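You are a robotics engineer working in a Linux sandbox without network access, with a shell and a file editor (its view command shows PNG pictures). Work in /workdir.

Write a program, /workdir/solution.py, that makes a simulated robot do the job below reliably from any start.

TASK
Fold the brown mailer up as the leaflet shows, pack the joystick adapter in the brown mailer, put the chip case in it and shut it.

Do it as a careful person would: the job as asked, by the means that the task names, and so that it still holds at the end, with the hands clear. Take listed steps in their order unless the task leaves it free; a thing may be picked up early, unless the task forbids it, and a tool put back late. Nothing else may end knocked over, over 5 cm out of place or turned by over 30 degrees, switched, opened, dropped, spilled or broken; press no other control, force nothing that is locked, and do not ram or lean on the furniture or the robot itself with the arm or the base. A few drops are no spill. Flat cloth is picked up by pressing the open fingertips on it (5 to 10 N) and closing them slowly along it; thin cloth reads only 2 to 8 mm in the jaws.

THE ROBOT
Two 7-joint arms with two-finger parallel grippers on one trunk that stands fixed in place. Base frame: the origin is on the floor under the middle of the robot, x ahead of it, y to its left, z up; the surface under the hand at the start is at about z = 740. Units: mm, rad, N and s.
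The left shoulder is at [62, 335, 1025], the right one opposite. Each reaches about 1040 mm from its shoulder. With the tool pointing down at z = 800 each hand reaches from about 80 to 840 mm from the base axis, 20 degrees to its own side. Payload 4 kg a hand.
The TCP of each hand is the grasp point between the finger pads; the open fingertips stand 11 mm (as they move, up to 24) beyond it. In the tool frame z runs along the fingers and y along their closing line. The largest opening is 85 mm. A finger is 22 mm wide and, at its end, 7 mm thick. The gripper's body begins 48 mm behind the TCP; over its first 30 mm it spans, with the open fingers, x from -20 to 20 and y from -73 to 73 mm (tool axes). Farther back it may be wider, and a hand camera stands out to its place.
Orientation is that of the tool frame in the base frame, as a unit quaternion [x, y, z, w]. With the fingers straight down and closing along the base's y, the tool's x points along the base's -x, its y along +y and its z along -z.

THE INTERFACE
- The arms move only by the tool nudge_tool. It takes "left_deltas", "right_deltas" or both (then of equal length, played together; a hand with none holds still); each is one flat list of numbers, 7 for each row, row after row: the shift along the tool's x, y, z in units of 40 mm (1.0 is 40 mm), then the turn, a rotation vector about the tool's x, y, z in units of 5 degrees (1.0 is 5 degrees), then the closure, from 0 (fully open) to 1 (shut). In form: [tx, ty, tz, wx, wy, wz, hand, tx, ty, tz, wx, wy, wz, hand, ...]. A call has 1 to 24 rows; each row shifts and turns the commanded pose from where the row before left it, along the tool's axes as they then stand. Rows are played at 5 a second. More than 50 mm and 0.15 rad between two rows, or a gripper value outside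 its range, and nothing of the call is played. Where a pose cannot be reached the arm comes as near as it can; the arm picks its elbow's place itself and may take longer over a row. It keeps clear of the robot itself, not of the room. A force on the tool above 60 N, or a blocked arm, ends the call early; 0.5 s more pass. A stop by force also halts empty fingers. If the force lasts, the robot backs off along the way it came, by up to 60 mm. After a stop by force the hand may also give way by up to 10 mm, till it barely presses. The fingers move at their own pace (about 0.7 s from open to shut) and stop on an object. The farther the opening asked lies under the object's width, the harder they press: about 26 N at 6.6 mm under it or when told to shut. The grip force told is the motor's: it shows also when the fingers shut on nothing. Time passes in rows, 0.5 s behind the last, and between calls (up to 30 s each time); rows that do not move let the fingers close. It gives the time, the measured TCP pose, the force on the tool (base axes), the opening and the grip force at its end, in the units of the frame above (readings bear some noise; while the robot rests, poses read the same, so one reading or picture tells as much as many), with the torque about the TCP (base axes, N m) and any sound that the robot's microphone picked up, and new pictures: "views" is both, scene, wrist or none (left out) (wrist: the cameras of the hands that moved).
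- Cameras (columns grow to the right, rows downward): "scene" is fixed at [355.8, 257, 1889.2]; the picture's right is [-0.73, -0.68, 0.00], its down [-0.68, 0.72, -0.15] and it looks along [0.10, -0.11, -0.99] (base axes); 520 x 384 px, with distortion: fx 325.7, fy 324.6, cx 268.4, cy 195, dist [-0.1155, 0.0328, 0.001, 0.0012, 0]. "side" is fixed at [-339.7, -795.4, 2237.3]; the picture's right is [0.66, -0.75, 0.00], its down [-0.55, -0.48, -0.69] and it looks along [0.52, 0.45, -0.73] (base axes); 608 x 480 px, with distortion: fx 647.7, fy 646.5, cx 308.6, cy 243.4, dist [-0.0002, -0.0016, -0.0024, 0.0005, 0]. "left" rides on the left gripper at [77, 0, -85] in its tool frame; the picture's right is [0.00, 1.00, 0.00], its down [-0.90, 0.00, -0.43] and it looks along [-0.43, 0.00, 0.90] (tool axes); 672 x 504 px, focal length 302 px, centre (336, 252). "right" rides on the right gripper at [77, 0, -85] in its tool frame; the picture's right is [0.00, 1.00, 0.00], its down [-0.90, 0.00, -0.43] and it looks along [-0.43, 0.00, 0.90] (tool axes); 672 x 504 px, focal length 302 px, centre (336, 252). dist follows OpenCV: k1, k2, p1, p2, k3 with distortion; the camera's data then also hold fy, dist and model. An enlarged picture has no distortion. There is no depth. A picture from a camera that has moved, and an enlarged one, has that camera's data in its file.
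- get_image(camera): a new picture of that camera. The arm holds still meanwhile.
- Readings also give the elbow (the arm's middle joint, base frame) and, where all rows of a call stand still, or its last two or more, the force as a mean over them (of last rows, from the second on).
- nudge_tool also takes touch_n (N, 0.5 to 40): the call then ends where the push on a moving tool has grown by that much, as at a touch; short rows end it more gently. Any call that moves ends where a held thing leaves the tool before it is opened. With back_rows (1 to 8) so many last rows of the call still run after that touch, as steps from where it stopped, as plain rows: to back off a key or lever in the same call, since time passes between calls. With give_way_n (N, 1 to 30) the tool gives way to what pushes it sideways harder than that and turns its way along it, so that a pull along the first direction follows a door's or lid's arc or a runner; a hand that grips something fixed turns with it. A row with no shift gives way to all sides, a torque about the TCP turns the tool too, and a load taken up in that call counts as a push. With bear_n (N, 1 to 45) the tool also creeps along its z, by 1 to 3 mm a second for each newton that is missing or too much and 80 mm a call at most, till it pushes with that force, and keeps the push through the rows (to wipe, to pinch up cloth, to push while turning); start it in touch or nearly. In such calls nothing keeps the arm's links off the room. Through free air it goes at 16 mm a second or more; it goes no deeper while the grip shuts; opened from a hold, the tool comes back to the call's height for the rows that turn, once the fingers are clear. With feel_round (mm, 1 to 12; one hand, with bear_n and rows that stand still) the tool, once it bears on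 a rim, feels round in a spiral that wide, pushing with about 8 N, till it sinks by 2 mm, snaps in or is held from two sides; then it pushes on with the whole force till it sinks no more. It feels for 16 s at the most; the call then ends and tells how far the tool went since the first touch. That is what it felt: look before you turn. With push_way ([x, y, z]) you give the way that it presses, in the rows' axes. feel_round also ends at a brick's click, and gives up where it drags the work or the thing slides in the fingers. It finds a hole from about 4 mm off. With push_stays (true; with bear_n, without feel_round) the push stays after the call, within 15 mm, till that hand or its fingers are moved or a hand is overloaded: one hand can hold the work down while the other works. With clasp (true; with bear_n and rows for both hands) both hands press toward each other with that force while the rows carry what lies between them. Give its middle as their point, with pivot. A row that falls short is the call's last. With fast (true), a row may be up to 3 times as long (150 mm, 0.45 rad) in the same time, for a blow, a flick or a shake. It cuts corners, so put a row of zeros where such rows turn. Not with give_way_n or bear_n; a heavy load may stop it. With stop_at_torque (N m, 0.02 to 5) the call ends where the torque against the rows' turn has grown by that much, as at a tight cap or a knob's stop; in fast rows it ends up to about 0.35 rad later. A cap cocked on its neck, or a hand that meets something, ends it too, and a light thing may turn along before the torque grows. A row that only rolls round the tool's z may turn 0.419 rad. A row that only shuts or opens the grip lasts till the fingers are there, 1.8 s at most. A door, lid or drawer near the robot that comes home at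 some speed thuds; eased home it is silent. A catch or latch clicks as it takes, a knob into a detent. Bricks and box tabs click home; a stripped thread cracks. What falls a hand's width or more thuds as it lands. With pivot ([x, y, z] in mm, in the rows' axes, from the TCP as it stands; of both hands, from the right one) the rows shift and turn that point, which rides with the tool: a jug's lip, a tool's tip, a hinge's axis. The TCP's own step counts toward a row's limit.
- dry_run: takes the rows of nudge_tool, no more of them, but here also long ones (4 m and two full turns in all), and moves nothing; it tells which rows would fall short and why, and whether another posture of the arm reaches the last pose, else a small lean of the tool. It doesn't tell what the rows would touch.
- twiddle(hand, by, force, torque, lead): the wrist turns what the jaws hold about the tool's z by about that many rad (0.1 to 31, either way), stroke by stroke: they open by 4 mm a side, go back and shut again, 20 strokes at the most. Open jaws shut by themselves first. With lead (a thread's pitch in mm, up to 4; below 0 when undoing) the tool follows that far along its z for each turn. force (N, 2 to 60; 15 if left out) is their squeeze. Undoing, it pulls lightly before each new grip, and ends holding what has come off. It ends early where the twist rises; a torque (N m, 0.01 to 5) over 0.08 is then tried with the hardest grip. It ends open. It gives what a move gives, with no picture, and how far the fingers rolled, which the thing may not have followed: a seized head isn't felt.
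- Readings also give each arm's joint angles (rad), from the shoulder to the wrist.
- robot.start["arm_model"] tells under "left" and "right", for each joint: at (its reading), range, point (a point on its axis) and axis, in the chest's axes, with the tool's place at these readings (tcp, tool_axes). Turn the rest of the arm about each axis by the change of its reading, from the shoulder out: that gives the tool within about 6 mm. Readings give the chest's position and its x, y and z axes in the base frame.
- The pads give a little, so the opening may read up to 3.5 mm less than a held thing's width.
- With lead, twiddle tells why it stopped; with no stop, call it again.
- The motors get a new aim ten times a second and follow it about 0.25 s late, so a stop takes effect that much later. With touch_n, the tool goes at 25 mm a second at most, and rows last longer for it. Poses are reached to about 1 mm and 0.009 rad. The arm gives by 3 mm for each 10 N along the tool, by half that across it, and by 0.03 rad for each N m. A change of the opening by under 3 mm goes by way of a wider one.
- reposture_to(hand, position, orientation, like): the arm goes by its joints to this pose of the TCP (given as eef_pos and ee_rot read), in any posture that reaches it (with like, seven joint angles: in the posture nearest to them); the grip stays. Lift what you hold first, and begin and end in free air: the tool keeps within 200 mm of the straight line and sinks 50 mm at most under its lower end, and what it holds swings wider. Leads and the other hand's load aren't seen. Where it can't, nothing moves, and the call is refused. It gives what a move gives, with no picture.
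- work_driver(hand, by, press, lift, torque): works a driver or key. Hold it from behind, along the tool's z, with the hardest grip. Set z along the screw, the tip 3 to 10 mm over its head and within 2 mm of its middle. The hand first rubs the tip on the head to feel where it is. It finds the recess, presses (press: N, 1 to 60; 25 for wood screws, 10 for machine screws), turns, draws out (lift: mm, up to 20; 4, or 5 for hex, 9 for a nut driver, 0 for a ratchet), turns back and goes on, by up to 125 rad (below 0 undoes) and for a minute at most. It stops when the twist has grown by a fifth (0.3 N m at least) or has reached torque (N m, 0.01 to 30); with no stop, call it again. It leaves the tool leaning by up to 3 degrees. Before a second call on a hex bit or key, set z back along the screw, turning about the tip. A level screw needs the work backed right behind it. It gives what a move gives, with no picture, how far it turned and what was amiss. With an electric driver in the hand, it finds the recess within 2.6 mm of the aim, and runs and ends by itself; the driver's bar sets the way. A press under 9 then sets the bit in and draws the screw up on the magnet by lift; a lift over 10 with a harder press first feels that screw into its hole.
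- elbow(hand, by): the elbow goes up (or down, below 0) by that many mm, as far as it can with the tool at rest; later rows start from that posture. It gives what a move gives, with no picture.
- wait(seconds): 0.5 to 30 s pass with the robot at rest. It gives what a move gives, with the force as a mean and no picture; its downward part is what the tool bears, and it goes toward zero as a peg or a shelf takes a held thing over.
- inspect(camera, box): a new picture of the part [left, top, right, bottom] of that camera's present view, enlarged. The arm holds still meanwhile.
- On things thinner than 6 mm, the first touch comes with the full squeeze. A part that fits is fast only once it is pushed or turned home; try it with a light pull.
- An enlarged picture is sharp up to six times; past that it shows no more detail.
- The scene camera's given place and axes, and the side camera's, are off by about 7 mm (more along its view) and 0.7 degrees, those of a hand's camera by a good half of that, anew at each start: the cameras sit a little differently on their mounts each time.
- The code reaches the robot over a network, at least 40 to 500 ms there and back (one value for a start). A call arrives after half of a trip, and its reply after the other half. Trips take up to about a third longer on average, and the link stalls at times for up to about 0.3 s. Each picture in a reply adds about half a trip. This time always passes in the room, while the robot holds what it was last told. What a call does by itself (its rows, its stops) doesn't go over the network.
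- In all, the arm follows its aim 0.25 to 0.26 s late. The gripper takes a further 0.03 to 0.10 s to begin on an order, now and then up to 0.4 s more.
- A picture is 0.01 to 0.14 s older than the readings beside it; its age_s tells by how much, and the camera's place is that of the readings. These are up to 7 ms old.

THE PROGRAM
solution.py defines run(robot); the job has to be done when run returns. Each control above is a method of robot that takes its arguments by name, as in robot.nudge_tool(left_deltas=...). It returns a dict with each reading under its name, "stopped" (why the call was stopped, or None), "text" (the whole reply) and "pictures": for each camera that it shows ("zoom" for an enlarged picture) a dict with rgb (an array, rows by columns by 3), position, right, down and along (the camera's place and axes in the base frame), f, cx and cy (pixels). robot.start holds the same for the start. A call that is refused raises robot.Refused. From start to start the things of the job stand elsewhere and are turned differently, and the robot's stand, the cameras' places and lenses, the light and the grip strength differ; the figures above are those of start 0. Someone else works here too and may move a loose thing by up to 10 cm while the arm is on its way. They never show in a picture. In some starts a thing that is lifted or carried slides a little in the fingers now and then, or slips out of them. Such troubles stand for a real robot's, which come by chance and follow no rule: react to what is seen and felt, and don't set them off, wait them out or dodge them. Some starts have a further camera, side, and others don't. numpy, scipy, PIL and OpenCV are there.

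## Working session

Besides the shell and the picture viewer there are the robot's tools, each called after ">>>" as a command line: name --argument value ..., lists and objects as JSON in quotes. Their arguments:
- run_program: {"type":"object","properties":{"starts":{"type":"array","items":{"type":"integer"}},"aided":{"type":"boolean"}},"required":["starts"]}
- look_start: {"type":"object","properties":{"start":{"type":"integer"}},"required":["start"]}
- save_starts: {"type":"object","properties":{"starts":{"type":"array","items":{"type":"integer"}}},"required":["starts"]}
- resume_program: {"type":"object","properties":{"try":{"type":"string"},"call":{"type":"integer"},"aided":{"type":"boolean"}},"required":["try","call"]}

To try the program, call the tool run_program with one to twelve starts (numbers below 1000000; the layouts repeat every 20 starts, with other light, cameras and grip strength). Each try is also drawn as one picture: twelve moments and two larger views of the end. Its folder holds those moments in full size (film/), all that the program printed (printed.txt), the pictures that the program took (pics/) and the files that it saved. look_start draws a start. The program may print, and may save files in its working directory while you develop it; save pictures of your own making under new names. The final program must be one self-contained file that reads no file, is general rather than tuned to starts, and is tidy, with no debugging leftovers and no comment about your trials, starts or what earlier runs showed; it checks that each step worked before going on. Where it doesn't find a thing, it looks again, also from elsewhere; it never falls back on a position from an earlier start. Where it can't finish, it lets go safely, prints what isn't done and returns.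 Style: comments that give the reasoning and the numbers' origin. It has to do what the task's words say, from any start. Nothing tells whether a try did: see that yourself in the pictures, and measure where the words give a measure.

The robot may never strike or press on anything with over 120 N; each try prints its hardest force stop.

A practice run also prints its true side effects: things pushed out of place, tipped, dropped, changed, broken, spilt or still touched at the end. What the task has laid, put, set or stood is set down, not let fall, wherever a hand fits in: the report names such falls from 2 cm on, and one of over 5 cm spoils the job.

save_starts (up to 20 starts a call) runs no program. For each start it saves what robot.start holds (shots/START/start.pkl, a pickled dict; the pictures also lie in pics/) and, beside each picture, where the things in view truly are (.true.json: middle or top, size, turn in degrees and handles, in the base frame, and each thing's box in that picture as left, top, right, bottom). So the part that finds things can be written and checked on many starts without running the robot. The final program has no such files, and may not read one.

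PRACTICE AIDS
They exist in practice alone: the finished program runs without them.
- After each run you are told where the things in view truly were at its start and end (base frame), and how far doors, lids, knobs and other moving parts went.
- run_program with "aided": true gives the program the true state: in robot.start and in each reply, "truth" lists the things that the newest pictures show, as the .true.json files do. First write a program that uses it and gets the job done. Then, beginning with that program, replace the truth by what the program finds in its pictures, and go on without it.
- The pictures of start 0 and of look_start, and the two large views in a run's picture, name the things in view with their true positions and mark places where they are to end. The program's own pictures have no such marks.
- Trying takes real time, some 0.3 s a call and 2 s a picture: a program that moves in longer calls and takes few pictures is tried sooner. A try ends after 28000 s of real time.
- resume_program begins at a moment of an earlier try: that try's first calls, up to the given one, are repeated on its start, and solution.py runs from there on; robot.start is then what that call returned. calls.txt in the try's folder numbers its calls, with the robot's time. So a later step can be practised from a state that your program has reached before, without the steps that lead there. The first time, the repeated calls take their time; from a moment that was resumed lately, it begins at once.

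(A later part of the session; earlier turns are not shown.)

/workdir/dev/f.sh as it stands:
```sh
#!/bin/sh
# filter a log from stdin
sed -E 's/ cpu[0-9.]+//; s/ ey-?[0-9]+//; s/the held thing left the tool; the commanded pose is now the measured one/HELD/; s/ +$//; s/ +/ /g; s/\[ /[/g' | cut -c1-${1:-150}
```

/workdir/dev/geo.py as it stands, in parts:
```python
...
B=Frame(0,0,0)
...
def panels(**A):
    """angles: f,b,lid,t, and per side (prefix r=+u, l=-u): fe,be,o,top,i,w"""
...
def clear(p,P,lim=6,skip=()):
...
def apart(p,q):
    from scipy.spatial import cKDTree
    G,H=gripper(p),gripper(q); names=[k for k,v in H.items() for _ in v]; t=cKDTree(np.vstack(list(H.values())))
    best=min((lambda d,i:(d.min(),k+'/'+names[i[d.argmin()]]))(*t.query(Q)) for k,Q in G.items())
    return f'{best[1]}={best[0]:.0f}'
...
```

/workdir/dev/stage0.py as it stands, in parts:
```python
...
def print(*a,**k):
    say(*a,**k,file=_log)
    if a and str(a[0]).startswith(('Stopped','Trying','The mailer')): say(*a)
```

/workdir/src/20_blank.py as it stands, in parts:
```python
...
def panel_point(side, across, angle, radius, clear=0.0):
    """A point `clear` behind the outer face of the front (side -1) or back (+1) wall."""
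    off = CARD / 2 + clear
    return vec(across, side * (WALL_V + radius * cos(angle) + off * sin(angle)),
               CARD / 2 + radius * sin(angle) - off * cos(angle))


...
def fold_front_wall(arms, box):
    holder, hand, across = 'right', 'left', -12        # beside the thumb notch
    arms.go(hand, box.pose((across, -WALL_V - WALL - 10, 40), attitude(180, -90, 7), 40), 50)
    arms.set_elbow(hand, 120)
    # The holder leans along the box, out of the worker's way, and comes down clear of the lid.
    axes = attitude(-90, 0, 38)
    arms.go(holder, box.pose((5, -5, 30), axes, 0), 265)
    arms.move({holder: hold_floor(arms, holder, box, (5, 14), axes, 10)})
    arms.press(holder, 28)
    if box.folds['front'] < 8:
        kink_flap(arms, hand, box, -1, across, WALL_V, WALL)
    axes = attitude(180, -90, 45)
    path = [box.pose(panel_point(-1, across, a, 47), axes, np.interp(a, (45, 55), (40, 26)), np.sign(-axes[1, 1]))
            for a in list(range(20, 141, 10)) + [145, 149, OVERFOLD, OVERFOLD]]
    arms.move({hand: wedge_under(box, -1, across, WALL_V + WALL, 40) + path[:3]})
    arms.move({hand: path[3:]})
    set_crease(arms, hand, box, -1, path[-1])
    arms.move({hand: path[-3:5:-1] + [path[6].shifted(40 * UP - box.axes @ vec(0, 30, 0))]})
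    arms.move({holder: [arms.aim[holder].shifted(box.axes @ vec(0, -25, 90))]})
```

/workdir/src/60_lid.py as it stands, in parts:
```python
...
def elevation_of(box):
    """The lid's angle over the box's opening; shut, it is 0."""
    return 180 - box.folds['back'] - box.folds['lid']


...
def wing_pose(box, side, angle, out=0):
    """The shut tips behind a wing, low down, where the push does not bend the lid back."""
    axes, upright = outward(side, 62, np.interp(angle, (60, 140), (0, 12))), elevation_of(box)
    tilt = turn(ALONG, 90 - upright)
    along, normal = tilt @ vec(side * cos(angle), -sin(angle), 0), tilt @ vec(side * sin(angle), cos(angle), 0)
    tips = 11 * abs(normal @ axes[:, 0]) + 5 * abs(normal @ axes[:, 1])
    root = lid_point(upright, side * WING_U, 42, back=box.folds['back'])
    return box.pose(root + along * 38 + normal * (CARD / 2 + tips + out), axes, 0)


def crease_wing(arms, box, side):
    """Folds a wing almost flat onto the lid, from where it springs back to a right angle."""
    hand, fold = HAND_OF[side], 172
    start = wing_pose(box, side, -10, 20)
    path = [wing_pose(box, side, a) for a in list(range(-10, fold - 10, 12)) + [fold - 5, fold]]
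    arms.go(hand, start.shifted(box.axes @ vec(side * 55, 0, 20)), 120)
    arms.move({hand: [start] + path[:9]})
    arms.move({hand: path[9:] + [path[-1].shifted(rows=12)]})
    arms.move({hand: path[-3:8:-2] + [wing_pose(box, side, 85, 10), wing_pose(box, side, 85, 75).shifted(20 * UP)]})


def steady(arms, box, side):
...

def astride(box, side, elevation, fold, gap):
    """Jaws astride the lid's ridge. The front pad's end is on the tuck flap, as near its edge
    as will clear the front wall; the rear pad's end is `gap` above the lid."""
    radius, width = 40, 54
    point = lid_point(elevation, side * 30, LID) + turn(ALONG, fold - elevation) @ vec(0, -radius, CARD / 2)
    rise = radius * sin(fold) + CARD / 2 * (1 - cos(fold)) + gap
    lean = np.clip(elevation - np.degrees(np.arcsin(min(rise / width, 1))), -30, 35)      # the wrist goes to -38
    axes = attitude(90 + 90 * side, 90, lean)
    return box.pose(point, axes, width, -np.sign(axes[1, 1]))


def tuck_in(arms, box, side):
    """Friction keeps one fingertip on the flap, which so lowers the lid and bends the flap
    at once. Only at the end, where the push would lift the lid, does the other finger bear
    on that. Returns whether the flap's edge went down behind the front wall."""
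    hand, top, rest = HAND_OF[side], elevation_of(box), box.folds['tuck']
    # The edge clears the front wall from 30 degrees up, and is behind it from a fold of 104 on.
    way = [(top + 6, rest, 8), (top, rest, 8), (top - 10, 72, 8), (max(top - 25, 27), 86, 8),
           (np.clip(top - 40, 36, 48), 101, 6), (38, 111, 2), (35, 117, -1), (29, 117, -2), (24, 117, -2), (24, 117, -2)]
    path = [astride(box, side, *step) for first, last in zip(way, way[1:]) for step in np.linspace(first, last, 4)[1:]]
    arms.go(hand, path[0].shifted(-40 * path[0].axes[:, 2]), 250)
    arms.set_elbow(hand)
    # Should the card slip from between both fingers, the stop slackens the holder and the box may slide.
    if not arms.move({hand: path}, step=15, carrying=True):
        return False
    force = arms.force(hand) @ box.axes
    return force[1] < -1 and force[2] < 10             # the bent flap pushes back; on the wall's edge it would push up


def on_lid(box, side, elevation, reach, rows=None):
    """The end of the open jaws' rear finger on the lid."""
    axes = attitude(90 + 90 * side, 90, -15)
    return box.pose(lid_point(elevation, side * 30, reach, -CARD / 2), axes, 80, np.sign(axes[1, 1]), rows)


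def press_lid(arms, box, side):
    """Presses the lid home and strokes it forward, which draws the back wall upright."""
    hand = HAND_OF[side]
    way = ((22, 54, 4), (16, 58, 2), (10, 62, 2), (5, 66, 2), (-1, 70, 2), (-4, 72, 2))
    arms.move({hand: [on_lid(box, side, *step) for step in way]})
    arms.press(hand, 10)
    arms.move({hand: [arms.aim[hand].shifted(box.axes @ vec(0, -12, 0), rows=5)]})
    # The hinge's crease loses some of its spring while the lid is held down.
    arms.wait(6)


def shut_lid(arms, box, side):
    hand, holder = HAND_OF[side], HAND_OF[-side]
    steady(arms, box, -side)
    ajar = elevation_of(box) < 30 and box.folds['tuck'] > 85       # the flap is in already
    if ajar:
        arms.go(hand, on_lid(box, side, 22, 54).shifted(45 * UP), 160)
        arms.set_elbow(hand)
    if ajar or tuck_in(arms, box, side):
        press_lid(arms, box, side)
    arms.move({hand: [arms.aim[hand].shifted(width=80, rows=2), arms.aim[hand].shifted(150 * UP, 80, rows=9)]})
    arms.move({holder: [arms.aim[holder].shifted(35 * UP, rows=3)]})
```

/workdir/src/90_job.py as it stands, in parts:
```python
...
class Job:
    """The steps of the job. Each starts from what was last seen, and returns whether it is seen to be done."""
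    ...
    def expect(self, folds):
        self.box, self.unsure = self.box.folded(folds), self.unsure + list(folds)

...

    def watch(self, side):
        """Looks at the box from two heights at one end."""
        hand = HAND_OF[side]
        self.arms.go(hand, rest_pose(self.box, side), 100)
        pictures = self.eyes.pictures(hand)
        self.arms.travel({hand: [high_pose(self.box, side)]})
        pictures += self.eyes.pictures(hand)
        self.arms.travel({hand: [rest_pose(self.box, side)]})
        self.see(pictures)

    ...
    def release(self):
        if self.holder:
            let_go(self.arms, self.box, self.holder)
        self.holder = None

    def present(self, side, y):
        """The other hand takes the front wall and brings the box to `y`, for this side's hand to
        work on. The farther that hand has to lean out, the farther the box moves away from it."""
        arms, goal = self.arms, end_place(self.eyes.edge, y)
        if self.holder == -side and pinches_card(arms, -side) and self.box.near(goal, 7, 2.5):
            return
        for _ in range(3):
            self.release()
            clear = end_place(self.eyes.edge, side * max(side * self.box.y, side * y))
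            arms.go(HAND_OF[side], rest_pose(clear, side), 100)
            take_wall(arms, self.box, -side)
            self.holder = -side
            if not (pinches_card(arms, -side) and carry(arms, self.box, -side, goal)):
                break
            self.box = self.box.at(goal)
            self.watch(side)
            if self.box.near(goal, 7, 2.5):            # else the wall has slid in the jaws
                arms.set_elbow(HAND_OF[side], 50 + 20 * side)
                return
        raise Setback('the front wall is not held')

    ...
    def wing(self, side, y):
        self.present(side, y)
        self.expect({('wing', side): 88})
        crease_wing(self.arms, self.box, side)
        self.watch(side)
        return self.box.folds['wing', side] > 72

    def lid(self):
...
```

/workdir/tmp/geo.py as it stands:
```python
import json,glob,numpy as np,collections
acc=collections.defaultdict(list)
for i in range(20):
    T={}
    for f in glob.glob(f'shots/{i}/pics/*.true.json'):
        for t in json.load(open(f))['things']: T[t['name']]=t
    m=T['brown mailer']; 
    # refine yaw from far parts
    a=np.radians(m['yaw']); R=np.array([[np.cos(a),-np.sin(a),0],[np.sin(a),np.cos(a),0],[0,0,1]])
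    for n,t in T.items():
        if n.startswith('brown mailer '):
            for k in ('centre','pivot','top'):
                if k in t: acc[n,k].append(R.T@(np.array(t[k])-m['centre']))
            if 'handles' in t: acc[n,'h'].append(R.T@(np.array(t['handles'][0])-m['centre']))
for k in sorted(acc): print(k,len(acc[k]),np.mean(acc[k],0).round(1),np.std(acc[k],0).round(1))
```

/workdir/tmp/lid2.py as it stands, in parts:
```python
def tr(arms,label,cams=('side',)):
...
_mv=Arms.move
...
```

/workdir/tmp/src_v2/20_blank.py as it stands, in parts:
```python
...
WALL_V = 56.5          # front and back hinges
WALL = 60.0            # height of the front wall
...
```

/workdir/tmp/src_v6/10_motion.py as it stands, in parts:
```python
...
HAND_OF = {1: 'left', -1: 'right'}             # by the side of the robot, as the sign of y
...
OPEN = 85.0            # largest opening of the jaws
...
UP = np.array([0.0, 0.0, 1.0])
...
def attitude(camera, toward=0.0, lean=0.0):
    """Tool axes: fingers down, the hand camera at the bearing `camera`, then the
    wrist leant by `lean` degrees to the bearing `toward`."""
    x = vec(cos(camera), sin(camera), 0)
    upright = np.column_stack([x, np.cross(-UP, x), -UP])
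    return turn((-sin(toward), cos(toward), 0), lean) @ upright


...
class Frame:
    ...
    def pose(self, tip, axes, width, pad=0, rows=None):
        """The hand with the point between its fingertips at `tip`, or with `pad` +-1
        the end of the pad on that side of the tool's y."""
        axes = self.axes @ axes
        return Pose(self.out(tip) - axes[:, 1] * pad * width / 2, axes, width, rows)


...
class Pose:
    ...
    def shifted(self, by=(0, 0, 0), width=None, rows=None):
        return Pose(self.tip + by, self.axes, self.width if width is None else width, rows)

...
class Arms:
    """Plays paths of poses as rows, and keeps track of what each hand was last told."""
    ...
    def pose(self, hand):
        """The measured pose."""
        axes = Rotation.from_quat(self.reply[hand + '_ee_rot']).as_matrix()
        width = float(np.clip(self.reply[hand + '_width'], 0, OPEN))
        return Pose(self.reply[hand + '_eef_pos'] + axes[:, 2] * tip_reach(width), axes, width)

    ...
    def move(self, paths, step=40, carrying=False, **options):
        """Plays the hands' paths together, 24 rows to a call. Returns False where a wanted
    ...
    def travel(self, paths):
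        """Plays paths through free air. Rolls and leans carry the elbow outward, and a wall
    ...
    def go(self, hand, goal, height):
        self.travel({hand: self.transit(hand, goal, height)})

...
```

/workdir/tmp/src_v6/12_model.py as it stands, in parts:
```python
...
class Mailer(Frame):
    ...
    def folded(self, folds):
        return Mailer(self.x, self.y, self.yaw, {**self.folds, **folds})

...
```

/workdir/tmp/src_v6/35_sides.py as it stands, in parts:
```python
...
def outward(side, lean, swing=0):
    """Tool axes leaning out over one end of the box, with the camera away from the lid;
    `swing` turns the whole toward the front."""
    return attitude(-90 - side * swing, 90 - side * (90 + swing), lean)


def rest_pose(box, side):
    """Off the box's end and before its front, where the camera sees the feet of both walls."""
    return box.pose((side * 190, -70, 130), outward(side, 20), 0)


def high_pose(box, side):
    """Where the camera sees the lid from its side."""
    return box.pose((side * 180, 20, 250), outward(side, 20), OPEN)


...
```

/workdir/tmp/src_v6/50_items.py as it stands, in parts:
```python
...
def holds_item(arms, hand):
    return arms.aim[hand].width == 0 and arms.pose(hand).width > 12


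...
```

```bash
cd /workdir && for s in 33 34; do echo "## $s"; awk '/^== 3 .* try 0/,/^== 5/' runs/058_start$s/log.txt | grep -vE "~(watch|fold|look|raise)|elbow" | awk '/^== 4/{p=1} p||/^@/' | sed -E 's/ [0-9]+s / /; s/ e[0-9] / /' | sh dev/f.sh 120 | head -34; done;  for s in 21 24 31 32 36 37 38 39; do echo "## $s"; awk '/^== 4 .* try 0/,/^== 5/' runs/058_start$s/log.txt | grep -E "kink|fold_front_ .* l " | grep -v "~" | sed -n '3p;5p' | sed -E 's/ [0-9]+s / /; s/ e[0-9] / /' | sh dev/f.sh 120; done
```

```text
## 33
@13 413,-10,-179.3 s0.93 err[1.8 0. ] 0.7 fr=0/0 ba=95/92 li=-8/-2 tu=8/10
== 4 fold up the front wall try 0 #103 194s
#109 fold_front_ r [4.4 13.2 4.6] d[-0.6 -0.8 8.5] F[4.5 1.9 17.9] w0.3
#110 press r [4.4 13.2 4.6] d[-0.6 -0.8 12.6] F[4.1 4.4 25. ] w0.3
#111 kink_flap l [-11.4 -99.8 2.9] d[0.6 0.9 2. ] F[0.9 0.6 4.1] w40.1
#112 kink_flap l [-12.2 -74.9 2.5] d[-0.2 25.8 1.5] F[0.4 -4.9 5.6] w42.4
#113 kink_flap l [-11.7 -64. 36.6] d[0.5 -2.6 1.2] F[-0.2 -11.4 2.5] w42.4
#114 kink_flap l [-11. -110.6 38.7] d[1. 2. 0.7] F[0.4 0.4 -0.6] w39.7
#115 fold_front_ l [-11.9 -79.7 43.6] d[0.1 -0.3 -1.1] F[0.3 0.4 0. ] w39.7
#116 fold_front_ l [-13. -4.7 34.3] d[-1. 1.8 0.2] F[0.8 0.9 0. ] w26.3
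#117 set_crease l [-13.2 -4.8 34.4] F[-0. 0. -0.] w26.3
#117 set_crease r [3.9 12.8 4.4] F[3.4 4. 25.8] w0.3
#118 fold_front_ l [-13.6 -87.7 97.5] d[-1.6 -0.7 0.8] F[-0. -0.3 -0.4] w26.3
#119 fold_front_ r [7.8 -11.2 84. ] d[2.8 -0.2 2. ] F[-1.2 0.4 1.2] w0.3
@14 430,-31,-181.4 s0.91 err[1.4 -0.1] 0.6 fr=11/11 ba=82/78 li=-6/4 tu=8/26 e++=-33/-23
== 4 fold up the front wall try 1 #126 254s
#131 fold_front_ r [5.1 14.9 4.7] d[0.1 0.9 8.6] F[2.8 2.3 21.5] w0.3
#132 press r [5.1 15. 4.7] d[0.1 1. 11.2] F[2.4 2.7 23.2] w0.3
#133 press r [5.1 14.9 4.6] d[0.1 0.9 13.1] F[4.4 2.2 28.7] w0.3
#134 fold_front_ l [-12.6 -81.8 42.8] d[-0.6 -2.5 -1.9] F[0.2 -5.4 -2.9] w40.8
#135 fold_front_ l [-12.4 -11.8 37.7] d[-0.4 -5.2 3.6] F[1.8 -9.6 6.8] w27.5
#136 set_crease l [-14.1 -8.7 28.7] d[-2.1 -5.7 1.2] F[1.2 -11.2 4.2] w30.8
#137 set_crease l [-14.4 -8.8 32.6] d[-2.4 -3.5 0.8] F[-1.7 -6.4 3.1] w29.5
#138 set_crease l [-14.4 -8.5 32.7] F[-1.3 -6.2 3.5] w29.5
#138 set_crease r [4.7 15.7 4.6] F[3.5 2.7 27.9] w0.3
#139 fold_front_ l [-13.7 -87.5 94.1] d[-1.7 -0.5 -2.6] F[-0.5 -0.4 0.4] w26.3
#140 fold_front_ r [8.3 -11. 78.8] d[3.3 -0. -2.8] F[0.4 0.2 0. ] w0.3
@15 429,-32,-181.5 s0.85 err[2.9 0.8] 0.5 fr=91/85 ba=81/78 li=-2/4 tu=8/26 e++=-33/-23
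== 5 fold in the left ears try 0 #146 304s
## 34
@9 490,-11,-179.5 s0.90 err[-0.2 0.4] 0.5 fr=0/0 ba=93/92 li=-7/-2 tu=8/10
== 4 fold up the front wall try 0 #68 140s
#73 fold_front_ r [5.4 14. 4.6] d[0.4 0. 8.6] F[3.9 3. 16.1] w0.3
#74 press r [5.4 14. 4.6] d[0.4 -0. 13.3] F[7.4 4.5 26.5] w0.3
#75 kink_flap l [-11. -100.6 2.8] d[1. 0. 1.8] F[2.3 0.2 5.2] w39.9
#76 kink_flap l [-11.5 -76. 2.5] d[0.5 24.6 1.6] F[0.9 -5.2 5.2] w41.4
#77 kink_flap l [-12.1 -65.1 36.1] d[-0.4 -2.6 0.2] F[-0.5 -11.8 2.6] w41.4
#78 kink_flap l [-11.7 -108.4 38.1] d[0.3 4.2 0.2] F[-0.6 -0.4 0.6] w39.8
#79 fold_front_ l [-11.1 -79.9 44. ] d[0.9 -0.5 -0.7] F[-0.4 0.2 -0.2] w39.8
#80 fold_front_ l [-12.7 -6.9 34.7] d[-0.7 -0.3 0.6] F[-0.1 -0.4 0.1] w26.1
#81 set_crease l [-12.8 -7. 34.8] F[-0.1 0.1 0. ] w26.1
#81 set_crease r [4.1 13.9 4.6] F[5.7 3.6 26. ] w0.3
#82 fold_front_ l [-12.6 -87.8 97.2] d[-0.6 -0.9 0.4] F[-0.9 -0.3 0. ] w26.1
#83 fold_front_ r [5. -11.2 82.1] d[0. -0.2 0.8] F[-0.1 -0.4 1. ] w0.3
@10 NO MAILER
Trying again: the mailer is not as it should be
#89 withdraw l [-12.6 -173. 257. ] d[-0.6 -0.3 1.2] F[0.2 -0.4 0.3] w85.0
#90 withdraw r [60.9 -10.3 239.9] d[1.1 1. -0.1] F[0.1 0.6 -0.8] w0.3
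#91 withdraw r [115.9 -10.6 310.3] d[-0.2 -0. -0.7] F[0. 0.1 -0.8] w0.3
@11 511,-31,-180.6 s0.78 err[-1.4 -1.4] 0.4 fr=13/11 ba=79/78 li=1/3 tu=19/19
== 4 fold up the front wall try 1 #98 211s
#102 fold_front_ r [5.3 14.9 4.7] d[0.3 0.9 8.6] F[5.4 1. 19.8] w0.0
#103 press r [5.2 14.8 4.8] d[0.2 0.8 12. ] F[6.1 2.3 26.1] w0.0
#104 fold_front_ l [-9.9 -82.4 43.8] d[2.1 -3. -0.9] F[1. -4.1 -1.5] w40.7
#105 fold_front_ l [-10.6 -11.1 38.2] d[1.4 -4.6 4.1] F[2.2 -8.1 6.2] w26.8
#106 set_crease l [-11.7 -10.8 30.8] d[0.3 -7.8 3.3] F[1.9 -12.1 5.8] w28.2
#107 set_crease l [-12.4 -9.4 30.8] F[0.4 -9.9 4.7] w27.5
#107 set_crease r [4. 16.3 4.7] F[4.3 2.5 24.9] w0.0
#108 fold_front_ l [-10.7 -87.3 95.5] d[1.3 -0.3 -1.2] F[-0.1 -0.2 0.6] w25.9
#109 fold_front_ r [6.1 -9.4 81. ] d[1.1 1.6 -1.8] F[-0.3 0.1 -0.8] w0.0
@12 511,-33,-180.6 s0.91 err[-0.2 0.7] 0.4 fr=85/86 ba=79/78 li=2/3 tu=19/19
== 5 fold in the left ears try 0 #114 257s
## 21
#76 kink_flap l [-13.7 -82.2 38.5] d[-0.8 -3.3 2. ] F[-0.7 -10.6 2.8] w42.7
#78 fold_front_ l [-13.3 -82.5 43.9] d[-1.3 -3.2 -0.8] F[2.1 -3.6 -0.6] w41.3
## 24
#80 kink_flap l [-13. -83.8 36.7] d[0.3 -4.6 1.3] F[0.7 -11.6 2.6] w42.3
#82 fold_front_ l [-12.8 -81.7 43. ] d[-0.8 -2.3 -1.7] F[-0.3 -4.7 0.4] w41.1
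## 31
#82 kink_flap l [-15.2 -82.7 37.3] d[-0.4 -3.9 1.5] F[-0.9 -10.7 2.6] w43.1
#84 fold_front_ l [-14.6 -83.5 43.7] d[-2.6 -4.2 -1. ] F[-0.6 -4. -1.7] w41.4
## 32
#78 kink_flap l [-12.9 -82.4 37.8] d[-0.1 -3.6 1.6] F[-0. -10.5 2.3] w42.3
#80 fold_front_ l [-12.5 -82.6 44.8] d[-0.5 -3.3 0.1] F[-1.2 -3.2 -1.7] w41.3
## 36
#79 kink_flap l [-14.2 -84.8 34.2] d[-0.5 -6. 0.6] F[-2.5 -11.1 2. ] w41.1
#81 fold_front_ l [-12.3 -83.8 43.3] d[-0.3 -4.5 -1.4] F[0.3 -6. -0.7] w40.4
## 37
#89 kink_flap l [-13.4 -84. 36.6] d[-0.1 -4.6 1. ] F[-0.9 -11.1 2.4] w43.3
#91 fold_front_ l [-12.7 -80.2 43.5] d[-0.7 -0.9 -1.2] F[0.5 -3.2 -2.1] w41.1
## 38
#88 kink_flap l [-12.8 -83.3 35. ] d[0.2 -4.8 0.8] F[-1.9 -11.3 2.6] w41.6
#90 fold_front_ l [-15.8 -83.4 43.8] d[-3.8 -4. -0.9] F[-0.1 -4.2 -3. ] w40.4
## 39
#98 kink_flap l [-13. -83.1 36.7] d[-0.3 -3.6 1.3] F[-0.3 -11.2 2.8] w41.6
#100 fold_front_ l [-12.5 -83.3 44.1] d[-0.5 -4. -0.6] F[0.5 -4.6 -1.7] w40.3
```

```bash
cd /workdir && for r in runs/058_start* runs/052_start*; do echo "${r#runs/} $(awk '/^== 3 .* try 0/,/^== (5|4 .* try 1)/' $r/log.txt | grep -E "^@" | sed -E 's/^@[0-9]+ //; s/ s0.*\] [-0-9.]+//; s/e[-+]{2}=[-0-9/]+//g; s/(fr|ba|li|tu)=-?[0-9]+\//\1/g' | tr '\n' '|')"; done; awk '/^== 4 .* try 0/,/^== 4 .* try 1/' runs/058_start33/log.txt | head -8 | cut -c1-150;  awk '/^== 3 .* try 0/,/^== 4/' runs/058_start33/log.txt | grep " r \[" | tail -2 | cut -c1-150; cat dev/geo.py | head -60
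```

```text
058_start21 490,-13,-179.7 fr0 ba92 li-1 tu10|491,-14,-180.0 fr84 ba82 li3 tu12|
058_start24 483,-11,-179.7 fr0 ba92 li-2 tu11|484,-12,-179.7 fr88 ba82 li2 tu14|
058_start31 588,-11,-179.8 fr0 ba90 li-14 tu10|589,-14,-179.8 fr84 ba85 li-14 tu10|
058_start32 497,-12,-179.8 fr1 ba92 li-2 tu10|497,-14,-179.7 fr84 ba81 li3 tu12|
058_start33 413,-10,-179.3 fr0 ba92 li-2 tu10|430,-31,-181.4 fr11 ba78 li4 tu26 |
058_start34 490,-11,-179.5 fr0 ba92 li-2 tu10|NO MAILER|511,-31,-180.6 fr11 ba78 li3 tu19|
058_start36 488,-11,-180.5 fr0 ba91 li-2 tu10|488,-14,-180.2 fr85 ba82 li2 tu13|
058_start37 494,-10,-179.1 fr0 ba89 li-13 tu10|495,-12,-179.5 fr85 ba83 li-13 tu10|
058_start38 490,-10,-179.6 fr0 ba90 li-13 tu10|491,-13,-180.3 fr85 ba85 li-13 tu10|
058_start39 451,-10,-179.6 fr0 ba92 li-2 tu10|450,-12,-179.5 fr85 ba82 li2 tu12|
052_start0 544,-10,-180.2 fr0 ba91 li-2 tu8|545,-11,-180.2 fr85 ba83 li-2 tu8|
052_start1 493,-12,-179.7 fr1 ba92 li-2 tu8|492,-13,-179.2 fr85 ba82 li-2 tu8|
052_start10 450,-11,-179.1 fr0 ba92 li-2 tu8|467,-31,-179.4 fr8 ba79 li3 tu14 |
052_start2 539,-11,-179.6 fr0 ba90 li-13 tu8|540,-12,-180.1 fr85 ba83 li-13 tu8|
052_start3 489,-12,-179.5 fr0 ba90 li-13 tu8|490,-13,-179.8 fr86 ba84 li-13 tu8|
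052_start5 450,-8,-180.6 fr0 ba90 li-12 tu8|449,-9,-180.6 fr86 ba83 li-12 tu8|
052_start6 542,-11,-179.6 fr0 ba90 li-13 tu8|543,-13,-179.7 fr85 ba85 li-13 tu8|
052_start7 534,-8,-179.4 fr0 ba89 li-13 tu9|534,-9,-179.5 fr85 ba84 li-13 tu9|
052_start8 586,-12,-179.3 fr0 ba89 li-13 tu7|587,-13,-179.5 fr85 ba85 li-13 tu7|
052_start9 412,-10,-181.1 fr0 ba92 li-2 tu8|416,-22,-179.5 fr82 ba82 li3 tu12|
== 4 fold up the front wall try 0 #103 194s
#104 ~fold_front_ 197s l [ -12.6 -136.8   88.4] d[-0.3 -2.5 -1.7] e0 F[-0.4  0.2  0.2] w39.8 ey270   
#105 ~fold_front_ 198s l [ -10.8 -126.3   39.5] d[ 1.2  0.2 -0.5] e0 F[ 0.4  0.4 -0.5] w39.8 ey234   
#106 ~elbow 129.0 -220.5 
#108 ~fold_front_ 211s r [ 5.6 -4.2 29.5] d[ 0.6  0.8 -0.5] e0 F[-0.6  0.6 -0.2] w0.3 ey-79   
#109 fold_front_ 213s r [ 4.4 13.2  4.6] d[-0.6 -0.8  8.5] e1 F[ 4.5  1.9 17.9] w0.3 ey-58   
#110 press 214s r [ 4.4 13.2  4.6] d[-0.6 -0.8 12.6] e1 F[ 4.1  4.4 25. ] w0.3 ey-59   
#111 kink_flap 216s l [-11.4 -99.8   2.9] d[0.6 0.9 2. ] e0 F[0.9 0.6 4.1] w40.1 ey110   
#92 crease_back 182s r [ 0.5 94.  47.1] d[0.5 1.3 0.6] e0 F[-0.1  0.3  0.4] w0.3 ey-134   
#93 crease_back 184s r [ -1.4 124.2 247. ] d[-1.9  0.1 -0.1] e0 F[-0.3 -0.7 -0.9] w0.3 ey-222   
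# offline clearance model.  usage: exec after solution-like sources;  all in the mailer frame (use Frame(0,0,0))
import glob,itertools
for _f in sorted(glob.glob('/workdir/src/*.py')): exec(open(_f).read())
np.set_printoptions(precision=1,suppress=True,linewidth=200)
B=Frame(0,0,0)
def _box(x0,x1,y0,y1,z0,z1,d=3.5):
    g=[np.linspace(a,b,max(2,int(abs(b-a)/d)+1)) for a,b in((x0,x1),(y0,y1),(z0,z1))]
    I=np.stack(np.meshgrid(*[np.arange(len(a)) for a in g],indexing='ij'),-1).reshape(-1,3)
    s=np.any((I==0)|(I==[len(a)-1 for a in g]),1); I=I[s]
    return np.stack([g[k][I[:,k]] for k in range(3)],1)
def _link(p,q,hx,r):
    return np.array([(x,p[0]+(q[0]-p[0])*s+r*cos(a),p[1]+(q[1]-p[1])*s+r*sin(a)) for s in np.linspace(0,1,14) for x in(-hx,0,hx) for a in range(0,360,60)])
_fixed={'palm':_box(-20,20,-38,38,-100,-48,6),'cyl':np.array([(37.5*cos(a),37.5*sin(a),z) for a in range(0,360,12) for z in range(-85,-330,-8)]),
 'bbox':_box(-53,-30,-22,22,-121,-82,6),'cam':_box(64,97,-18,18,-115,-81,6),'white':_box(35,76,-46,46,-168,-135,7)}
def gripper(p):
    w=p.width/2; r=tip_reach(p.width); P=dict(_fixed)
    for s in(1,-1):
        m=vec(1,s,1); n='+' if s>0 else '-'
        P['pad'+n]=_box(-11,11,w,w+7.5,r-38,r,2.5)*m
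        P['back'+n]=_box(-7.5,7.5,w+7.5,w+14,r-45,r-5)*m
        P['knuck'+n]=np.vstack([_link((w+7,r-44),(w+26,r-50),13,6.5),_link((w+26,r-50),(57+7*w/42.5,-63-24*w/42.5),13,6.5)])*m
        P['ilink'+n]=_link((w+7,r-44),(12.7,-78),19,6)*m
    return {k:p.tcp+v@p.axes.T-B.origin for k,v in P.items()}
def _rot(o,ax,a):
    T=np.eye(4); T[:3,:3]=turn(ax,a); T[:3,3]=vec(*o,1.5)-T[:3,:3]@vec(*o,1.5); return T
def panels(**A):
    """angles: f,b,lid,t, and per side (prefix r=+u, l=-u): fe,be,o,top,i,w"""
    g=lambda k:A.get(k,0); X=(1,0,0); Y=(0,1,0)
    Tf=_rot((0,-56.5),X,-g('f')); Tb=_rot((0,56.5),X,g('b')); Tl=Tb@_rot((0,117.5),X,g('lid')); Tt=Tl@_rot((0,227),X,g('t'))
    R=lambda a,b,c,d:[(a,c),(b,c),(b,d),(a,d)]
    P={'floor':(np.eye(4),R(-93,93,-56.5,56.5)),'f':(Tf,R(-90,90,-116.5,-56.5)),'b':(Tb,R(-90,90,56.5,117.5)),'lid':(Tl,R(-82,82,117.5,227)),
       't':(Tt,[(-77,227),(77,227),(77,265),(72,277),(60,282),(-60,282),(-72,277),(-77,265)])}
    for s,n in((1,'r'),(-1,'l')):
        H=lambda u,k:_rot((s*u,0),Y,-s*A.get(n+k,g(k))); m=lambda L,t=1:[(s*u,t*v) for u,v in L]
        ear=[(90,60),(141.5,60),(141.5,100),(113,115),(90,115)]
        To=H(93.3,'o'); Tp=To@H(154.5,'top')
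        P[n+'fe']=(Tf@H(90,'fe'),m(ear,-1)); P[n+'be']=(Tb@H(90,'be'),m(ear)); P[n+'o']=(To,m(R(93.3,154.5,-57.5,57.5))); P[n+'top']=(Tp,m(R(154.5,161,-54,54)))
        P[n+'i']=(Tp@H(161,'i'),m([(161,-54),(219,-51),(221,-39),(221,39),(219,51),(161,54)]))
        P[n+'w']=(Tl@H(82,'w'),m([(82,120),(107,135),(124,151),(133.5,167),(133.5,203),(82,220)]))
    return P
def _pdist(Q,T,poly):
    q=(Q-T[:3,3])@T[:3,:3]; a=np.array(poly,float); b=np.roll(a,-1,0); e=b-a; d=q[:,None,:2]-a
    t=np.clip((d*e).sum(2)/(e*e).sum(1),0,1); h=np.linalg.norm(d-t[...,None]*e,axis=2).min(1)
    c=e[:,0]*d[...,1]-e[:,1]*d[...,0]; ins=(c>=0).all(1)|(c<=0).all(1); z=np.abs(q[:,2]-1.5)-1.5
    return np.where(ins,z,np.hypot(h,np.maximum(z,0)))
def clear(p,P,lim=6,skip=()):
    G=gripper(p); o=[]
    for k,Q in G.items():
        if Q[:,2].min()<lim: o.append((Q[:,2].min(),k+':table'))
        for n,(T,poly) in P.items():
            if n in skip: continue
            d=_pdist(Q,T,poly).min()
            if d<lim: o.append((d,k+':'+n))
    return ' '.join(f'{k}={d:.0f}' for d,k in sorted(o))
def apart(p,q):
    from scipy.spatial import cKDTree
    G,H=gripper(p),gripper(q); names=[k for k,v in H.items() for _ in v]; t=cKDTree(np.vstack(list(H.values())))
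    best=min((lambda d,i:(d.min(),k+'/'+names[i[d.argmin()]]))(*t.query(Q)) for k,Q in G.items())
    return f'{best[1]}={best[0]:.0f}'
def draw(scenes,views=((0,0),(90,0),(0,90)),S=1.3,c=(0,0,90),size=(420,360)):
```

```bash
cd /workdir && cat > tmp/t13.py <<'E'
exec(open('/workdir/dev/geo.py').read())
P=panels(b=92,lid=-2,t=12,be=-26)
ax=attitude(-90,0,38)
for v in (-5,-20,-28):
    print(v,[clear(B.pose((5,v,z),ax,0),P,25) for z in (140,110,80,30)])
    for lv in (-127,-150,-165):
        L=B.pose((-12,lv,40),attitude(180,-90,7),40)
        print('   ',lv,[apart(B.pose((5,v,z),ax,0),L) for z in (140,100,60,30)])
for v in (14,8):
  print('hold',v,clear(B.pose((5,v,5),ax,0),P,25))
  a=attitude(180,-90,45)
  for ang in (120,140,152):
    L=B.pose(panel_point(-1,-12,ang,47),a,26,np.sign(-a[1,1])); print(ang,apart(B.pose((5,v,5),ax,0),L),clear(B.pose((5,v,5),ax,0),panels(f=ang,b=80),12))
E
python3 tmp/t13.py
```

```text
-5 ['bbox:t=3 cyl:t=11', 'bbox:t=-1 bbox:lid=11 cyl:t=12 bbox:rw=17', 'bbox:t=-1 bbox:rw=5 bbox:lid=5 cyl:t=17 cyl:lid=20 cyl:rw=21', 'bbox:rw=5 bbox:lid=5 bbox:t=15 cyl:lid=20 cyl:rw=20 back-:floor=22 pad-:floor=22']
    -127 ['cam/cyl=46', 'cam/bbox=27', 'cam/bbox=22', 'cam/bbox=30']
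    -150 ['cam/cyl=61', 'cam/bbox=47', 'cam/bbox=42', 'cam/bbox=46']
    -165 ['cam/cyl=72', 'cam/bbox=61', 'cam/knuck+=56', 'cam/knuck+=56']
-20 ['bbox:t=9', 'bbox:t=9 bbox:lid=22', 'bbox:t=12 bbox:lid=20 bbox:rw=20', 'bbox:rw=20 bbox:lid=20 back-:floor=22 pad-:floor=22 bbox:t=24']
    -127 ['cam/cyl=38', 'cam/bbox=18', 'cam/bbox=15', 'cam/bbox=25']
    -150 ['cam/cyl=51', 'cam/bbox=33', 'cam/bbox=29', 'cam/bbox=35']
    -165 ['cam/cyl=61', 'cam/bbox=47', 'cam/bbox=42', 'cam/bbox=46']
-28 ['bbox:t=17', 'bbox:t=17', 'bbox:t=20', 'back-:floor=22 pad-:floor=22']
    -127 ['pad+/knuck+=34', 'cam/bbox=17', 'cam/bbox=15', 'cam/bbox=25']
    -150 ['cam/cyl=46', 'cam/bbox=27', 'cam/bbox=22', 'cam/bbox=30']
    -165 ['cam/cyl=55', 'cam/bbox=39', 'cam/bbox=35', 'cam/bbox=40']
hold 14 pad-:floor=-1 back-:floor=-0 back-:table=0 pad-:table=0 bbox:lid=1 bbox:rw=1 cyl:lid=1 cyl:rw=1 pad+:floor=2 pad+:table=5 back+:floor=11 bbox:b=13 back+:table=14 bbox:rbe=15 cyl:b=17 palm:lid=19 palm:rw=19 palm:b=19 knuck-:floor=19 palm:rbe=19 cyl:rbe=20 ilink+:lid=20 ilink-:lid=20 ilink-:rw=20 ilink-:b=20 ilink+:b=20 knuck-:table=22 cyl:t=23
120 knuck+/pad+=15 pad-:floor=-1 back-:floor=-0 back-:table=0 pad-:table=0 bbox:rw=1 bbox:lid=2 pad+:floor=2 pad+:table=5 back+:floor=11
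140 knuck+/pad+=10 pad-:floor=-1 back-:floor=-0 back-:table=0 pad-:table=0 bbox:rw=1 bbox:lid=2 pad+:floor=2 palm:f=4 ilink-:f=5 ilink+:f=5 pad+:table=5 palm:rfe=10 back+:floor=11 knuck-:f=11 knuck+:f=11 knuck-:rfe=12
152 knuck+/pad+=10 pad-:floor=-1 ilink-:f=-1 back-:floor=-0 back-:table=0 pad-:table=0 bbox:rw=1 bbox:lid=2 pad+:floor=2 knuck-:f=4 pad+:table=5 knuck-:rfe=6 pad-:f=6 pad+:f=6 ilink+:f=7 palm:f=8 knuck+:f=8 back+:f=9 back-:f=9 back+:floor=11
hold 8 pad-:floor=-1 bbox:rw=-0 bbox:lid=-0 back-:floor=-0 back-:table=0 pad-:table=0 pad+:floor=2 pad+:table=5 cyl:lid=7 cyl:rw=7 back+:floor=11 bbox:b=13 back+:table=14 bbox:rbe=15 knuck-:floor=19 cyl:b=21 knuck-:table=22 cyl:rbe=23 palm:lid=25 palm:rw=25 palm:b=25
120 knuck+/pad+=12 pad-:floor=-1 back-:floor=-0 back-:table=0 pad-:table=0 pad+:floor=2 pad+:table=5 bbox:rw=7 bbox:lid=8 back+:floor=11
140 knuck+/pad+=10 ilink-:f=-1 palm:f=-1 pad-:floor=-1 ilink+:f=-1 back-:floor=-0 back-:table=0 pad-:table=0 pad+:floor=2 knuck-:f=5 knuck+:f=5 pad+:table=5 knuck-:rfe=6 pad+:f=7 bbox:rw=7 palm:rfe=7 bbox:lid=8 pad-:f=8 back+:f=10 back-:f=11 back+:floor=11
152 knuck+/knuck+=8 knuck-:f=-1 pad-:floor=-1 back-:floor=-0 pad+:f=-0 pad-:f=-0 knuck-:rfe=0 back-:table=0 pad-:table=0 ilink-:f=2 pad+:floor=2 back+:f=3 back-:f=3 pad+:table=5 knuck+:f=7 bbox:rw=7 palm:f=7 bbox:lid=8 ilink+:f=9 back+:floor=11
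```

```bash
cd /workdir && cp -r src tmp/src_v7 && python3 - <<'E'
def sub(p,*pairs):
    s=open(p).read()
    for a,b in pairs:
        assert s.count(a)==1,(p,a)
        s=s.replace(a,b)
    open(p,'w').write(s)
sub('src/20_blank.py',
 ("-WALL_V - WALL - 10, 40)","-WALL_V - WALL - 45, 40)"),
 ("""    # The holder leans along the box, out of the worker's way, and comes down clear of the lid.
""","""    # The holder leans along the box, out of the worker's way. Its back stands out by 53 mm,
    # so it comes down well before the lid's upper edge, and only then moves in.
"""),
 ("box.pose((5, -5, 30), axes, 0), 265)","box.pose((5, -28, 30), axes, 0), 265)"))
sub('src/50_items.py',
 ("    return arms.aim[hand].width == 0 and arms.pose(hand).width > 12",
  "    return arms.aim[hand].width == 0 and arms.pose(hand).width > 12 and arms.reply[hand + '_grip_force'] > 5"))
sub('src/60_lid.py',
 ('''    """The shut tips behind a wing, low down, where the push does not bend the lid back."""
    axes, upright = outward(side, 62, np.interp(angle, (60, 140), (0, 12))), elevation_of(box)
''','''    """The shut tips behind a wing, low down, where the push does not bend the lid back. Midway
    the tips draw the back wall upright and the lid forward, and the path allows for that."""
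    drawn = np.interp(angle, (20, 70, 110, 150), (0, 1, 1, 0))
    box = box.folded({'back': np.interp(drawn, (0, 1), (box.folds['back'], 91)), 'lid': box.folds['lid'] + 8 * drawn})
    axes, upright = outward(side, 62, np.interp(angle, (60, 140), (0, 12))), elevation_of(box)
'''),
 ('''    """Folds a wing almost flat onto the lid, from where it springs back to a right angle."""''',
  '''    """Folds a wing almost flat onto the lid, from where it springs back to a right angle.
    Returns whether it was felt there: its crease pushes the tips forward with some 1.3 N."""'''),
 ('''rows=12)]})
''','''rows=12)]})
    force = arms.force(hand) @ box.axes
'''),
 ('''wing_pose(box, side, 85, 75).shifted(20 * UP)]})
''','''wing_pose(box, side, 85, 75).shifted(20 * UP)]})
    return force[1] < -0.5 and abs(force[0]) < 3.5
'''),
 ('''def astride(box, side, elevation, fold, gap):
    """Jaws astride the lid's ridge. The front pad's end is on the tuck flap, as near its edge
    as will clear the front wall; the rear pad's end is `gap` above the lid."""
    radius, width = 40, 54
''','''def astride(box, side, elevation, fold, gap, radius):
    """Jaws astride the lid's ridge. The front pad's end is on the tuck flap, `radius` from
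    the ridge; the rear pad's end is `gap` above the lid."""
    width = 54
'''),
 ('''    on that. Returns whether the flap's edge went down behind the front wall."""''',
  '''    on that. Returns whether the lid went down unhindered."""'''),
 ('''    way = [(top + 6, rest, 8), (top, rest, 8), (top - 10, 72, 8), (max(top - 25, 27), 86, 8),
           (np.clip(top - 40, 36, 48), 101, 6), (38, 111, 2), (35, 117, -1), (29, 117, -2), (24, 117, -2), (24, 117, -2)]
''','''    # Below 24 degrees the front finger stays just above the wall, and the flap slides past it.
    way = [(top + 6, rest, 8, 40), (top, rest, 8, 40), (top - 10, 72, 8, 40), (max(top - 25, 27), 86, 8, 40),
           (np.clip(top - 40, 36, 48), 101, 6, 40), (38, 111, 2, 40), (35, 117, -1, 40), (29, 117, -2, 40),
           (24, 117, -2, 40), (19, 112, -3, 31), (15, 106, -3, 23)]
'''),
 ('''    # Should the card slip from between both fingers, the stop slackens the holder and the box may slide.
    if not arms.move({hand: path}, step=15, carrying=True):
        return False
    force = arms.force(hand) @ box.axes
    return force[1] < -1 and force[2] < 10             # the bent flap pushes back; on the wall's edge it would push up
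''','''    # A stop slackens the holder, so the try ends there. The creases take up to 10 N; more means a jam.
    return arms.move({hand: path}, step=15, carrying=True, touch_n=16)
'''),
 ("way = ((22, 54, 4), (16, 58, 2), (10, 62, 2),","way = ((13, 58, 4), (9, 62, 2),"),
 ("on_lid(box, side, 22, 54).shifted(45 * UP)","on_lid(box, side, 22, 58).shifted(35 * UP)"))
sub('src/90_job.py',
 ('''    def watch(self, side):
        """Looks at the box from two heights at one end."""
        hand = HAND_OF[side]
        self.arms.go(hand, rest_pose(self.box, side), 100)
        pictures = self.eyes.pictures(hand)
        self.arms.travel({hand: [high_pose(self.box, side)]})
        pictures += self.eyes.pictures(hand)
        self.arms.travel({hand: [rest_pose(self.box, side)]})
''','''    def watch(self, side, overhead=False):
        """Looks at the box from two heights at one end. Only from `overhead` do the wings stand out against the table."""
        hand, rest, high = HAND_OF[side], rest_pose(self.box, side), high_pose(self.box, side)
        self.arms.go(hand, rest, 100)
        pictures = self.eyes.pictures(hand)
        for pose in [high] + [self.box.pose((0, 15, 265), outward(side, 0), OPEN)] * overhead:
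            self.arms.travel({hand: [pose]})
            pictures += self.eyes.pictures(hand)
        self.arms.travel({hand: [high] * overhead + [rest]})
'''),
 ('''        crease_wing(self.arms, self.box, side)
        self.watch(side)
        return self.box.folds['wing', side] > 72
''','''        felt = crease_wing(self.arms, self.box, side)
        self.watch(side)
        return (felt or self.attempt > 0) and self.box.folds['wing', side] > 72
'''),
 ('''        self.release()
        self.watch(-1)
        box = self.box
''','''        upright = elevation_of(self.box) > 75          # else a try has left it over the front wall
        if upright:
            self.present(-1, -10)
            self.expect({('wing', side): self.box.folds['wing', side] for side in HAND_OF})
        self.release()
        self.watch(-1, overhead=upright)
        for side, y in ((1, -130), (-1, -10)):
            if upright and self.box.folds['wing', side] < 78:      # it would land on the side wall
                self.wing(side, y)
                return False
        box = self.box
'''))
E
cat > tmp/lid3.py <<'E'
def mv(a,paths,step=40,**kw):
    f=sys._getframe(1)
    if f.f_code.co_name=='tuck_in':
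        P=paths['right']
        for k0,k1 in ((0,18),(18,24),(24,27),(27,30)):
            r=_mv(a,{'right':P[k0:k1]},step,**kw); tr(a,f'k{k1}')
            if not r: break
        return r
    r=_mv(a,paths,step,**kw)
    if f.f_code.co_name in('press_lid',): tr(a,f.f_code.co_name[:2]+str(len(list(paths.values())[0])))
    return r
Arms.move=mv
Job.carry_out=lambda j,step:print('RESULT',step())
E
cat tmp/lid2.py tmp/lid3.py | python3 dev/resume.py 047_start4 15; grep -n "grip_force" dev/smoke.py | head -3
```

```text
call 275
```

>>> resume_program --try "047_start4" --call 275 --aided true

```text
start 4: the program ran to its end; ended at 663 s after 41 calls; force stops 0; side effects: none; picture: runs/059_start4/film.png
truly, at the start (base frame, mm): brown mailer middle [507.0, 218.0, 741.0], turned -101.0 degrees; joystick adapter middle [540.0, 497.0, 748.0], turned 127.0 degrees; brown mailer inside top [511.0, 217.0, 743.0], turned -101.0 degrees; chip case middle [657.0, -33.0, 748.0], turned 71.0 degrees; brown mailer left front ear middle [445.0, 348.0, 741.0], turned to -0.0 degrees (shut 90.0, open 0.0); brown mailer front wall middle [422.0, 235.0, 741.0], turned to 0.0 degrees (shut 90.0, open 0.0); teal club t-shirt middle [618.0, -507.0, 766.0]; brown mailer left outer wall middle [531.0, 340.0, 741.0], turned to -0.0 degrees (shut 90.0, open 0.0); brown mailer left wall top middle [538.0, 373.0, 741.0], turned to 0.0 degrees (shut 90.0, open 0.0); brown mailer right front ear middle [401.0, 122.0, 741.0], turned to -0.0 degrees (shut 90.0, open 0.0); brown mailer left inner wall middle [544.0, 406.0, 741.0], turned to 0.0 degrees (shut 90.0, open 0.0); brown mailer right outer wall middle [483.0, 97.0, 741.0], turned to -0.0 degrees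 (shut 90.0, open 0.0); brown mailer left back ear middle [613.0, 314.0, 741.0], turned to 0.0 degrees (shut 90.0, open 0.0); brown mailer back wall middle [593.0, 201.0, 741.0], turned to -0.0 degrees (shut 90.0, open 0.0); brown mailer right wall top middle [476.0, 63.0, 741.0], turned to 0.0 degrees (shut 90.0, open 0.0); brown mailer right inner wall middle [470.0, 31.0, 741.0], turned to 0.0 degrees (shut 90.0, open 0.0)
truly, at the end (base frame, mm): brown mailer middle [480.0, -6.0, 741.0], turned 90.0 degrees; joystick adapter middle [481.0, 22.0, 751.0], turned 90.0 degrees; brown mailer inside top [476.0, -6.0, 743.0], turned 90.0 degrees; chip case middle [479.0, -37.0, 751.0], turned 90.0 degrees; brown mailer right wall top middle [479.0, 84.0, 803.0], turned to 80.6 degrees (shut 90.0, open 0.0); brown mailer left wall top middle [480.0, -96.0, 803.0], turned to 82.2 degrees (shut 90.0, open 0.0); brown mailer right front ear middle [511.0, 84.0, 771.0], turned to 89.5 degrees (shut 90.0, open 0.0); brown mailer left front ear middle [512.0, -96.0, 771.0], turned to 89.5 degrees (shut 90.0, open 0.0); brown mailer right outer wall middle [479.0, 88.0, 772.0], turned to 89.6 degrees (shut 90.0, open 0.0); brown mailer left outer wall middle [480.0, -99.0, 772.0], turned to 89.6 degrees (shut 90.0, open 0.0); brown mailer right inner wall middle [479.0, 81.0, 774.0], turned to 98.7 degrees (shut 90.0, open 0.0); brown mailer left lid wing middle [479.0, -88.0, 778.0], turned to 89.0 degrees (shut 90.0, open 0.0); brown mailer left inner wall middle [480.0, -92.0, 773.0], turned to 97.0 degrees (shut 90.0, open 0.0); brown mailer lid middle [479.0, -6.0, 800.0], turned to 91.1 degrees (shut 90.0, open 0.0); brown mailer front wall middle [537.0, -6.0, 772.0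], turned to 89.1 degrees (shut 90.0, open 0.0); brown mailer tuck flap middle [533.0, -6.0, 771.0], turned to 88.4 degrees (shut 90.0, open 0.0)
truly, parts that move: brown mailer left front ear turns from 90 (shut) to 0 (open) degrees: -0 at the start, -0 to 89.5 on the way, 89.5 at the end; brown mailer front wall turns from 90 (shut) to 0 (open) degrees: 0 at the start, 0 to 89.8 on the way, 89.1 at the end; brown mailer left outer wall turns from 90 (shut) to 0 (open) degrees: -0 at the start, -0 to 89.6 on the way, 89.6 at the end; brown mailer left wall top turns from 90 (shut) to 0 (open) degrees: 0 at the start, 0 to 82.2 on the way, 82.2 at the end; brown mailer right front ear turns from 90 (shut) to 0 (open) degrees: -0 at the start, -0 to 90.1 on the way, 89.5 at the end; brown mailer left inner wall turns from 90 (shut) to 0 (open) degrees: 0 at the start, 0 to 97.1 on the way, 97 at the end; brown mailer right outer wall turns from 90 (shut) to 0 (open) degrees: -0 at the start, -0 to 90.4 on the way, 89.6 at the end; brown mailer left back ear turns from 90 (shut) to 0 (open) degrees: 0 at the start, 0 to 0 on the way, 0 at the end
The mailer is folded, packed and shut.
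```

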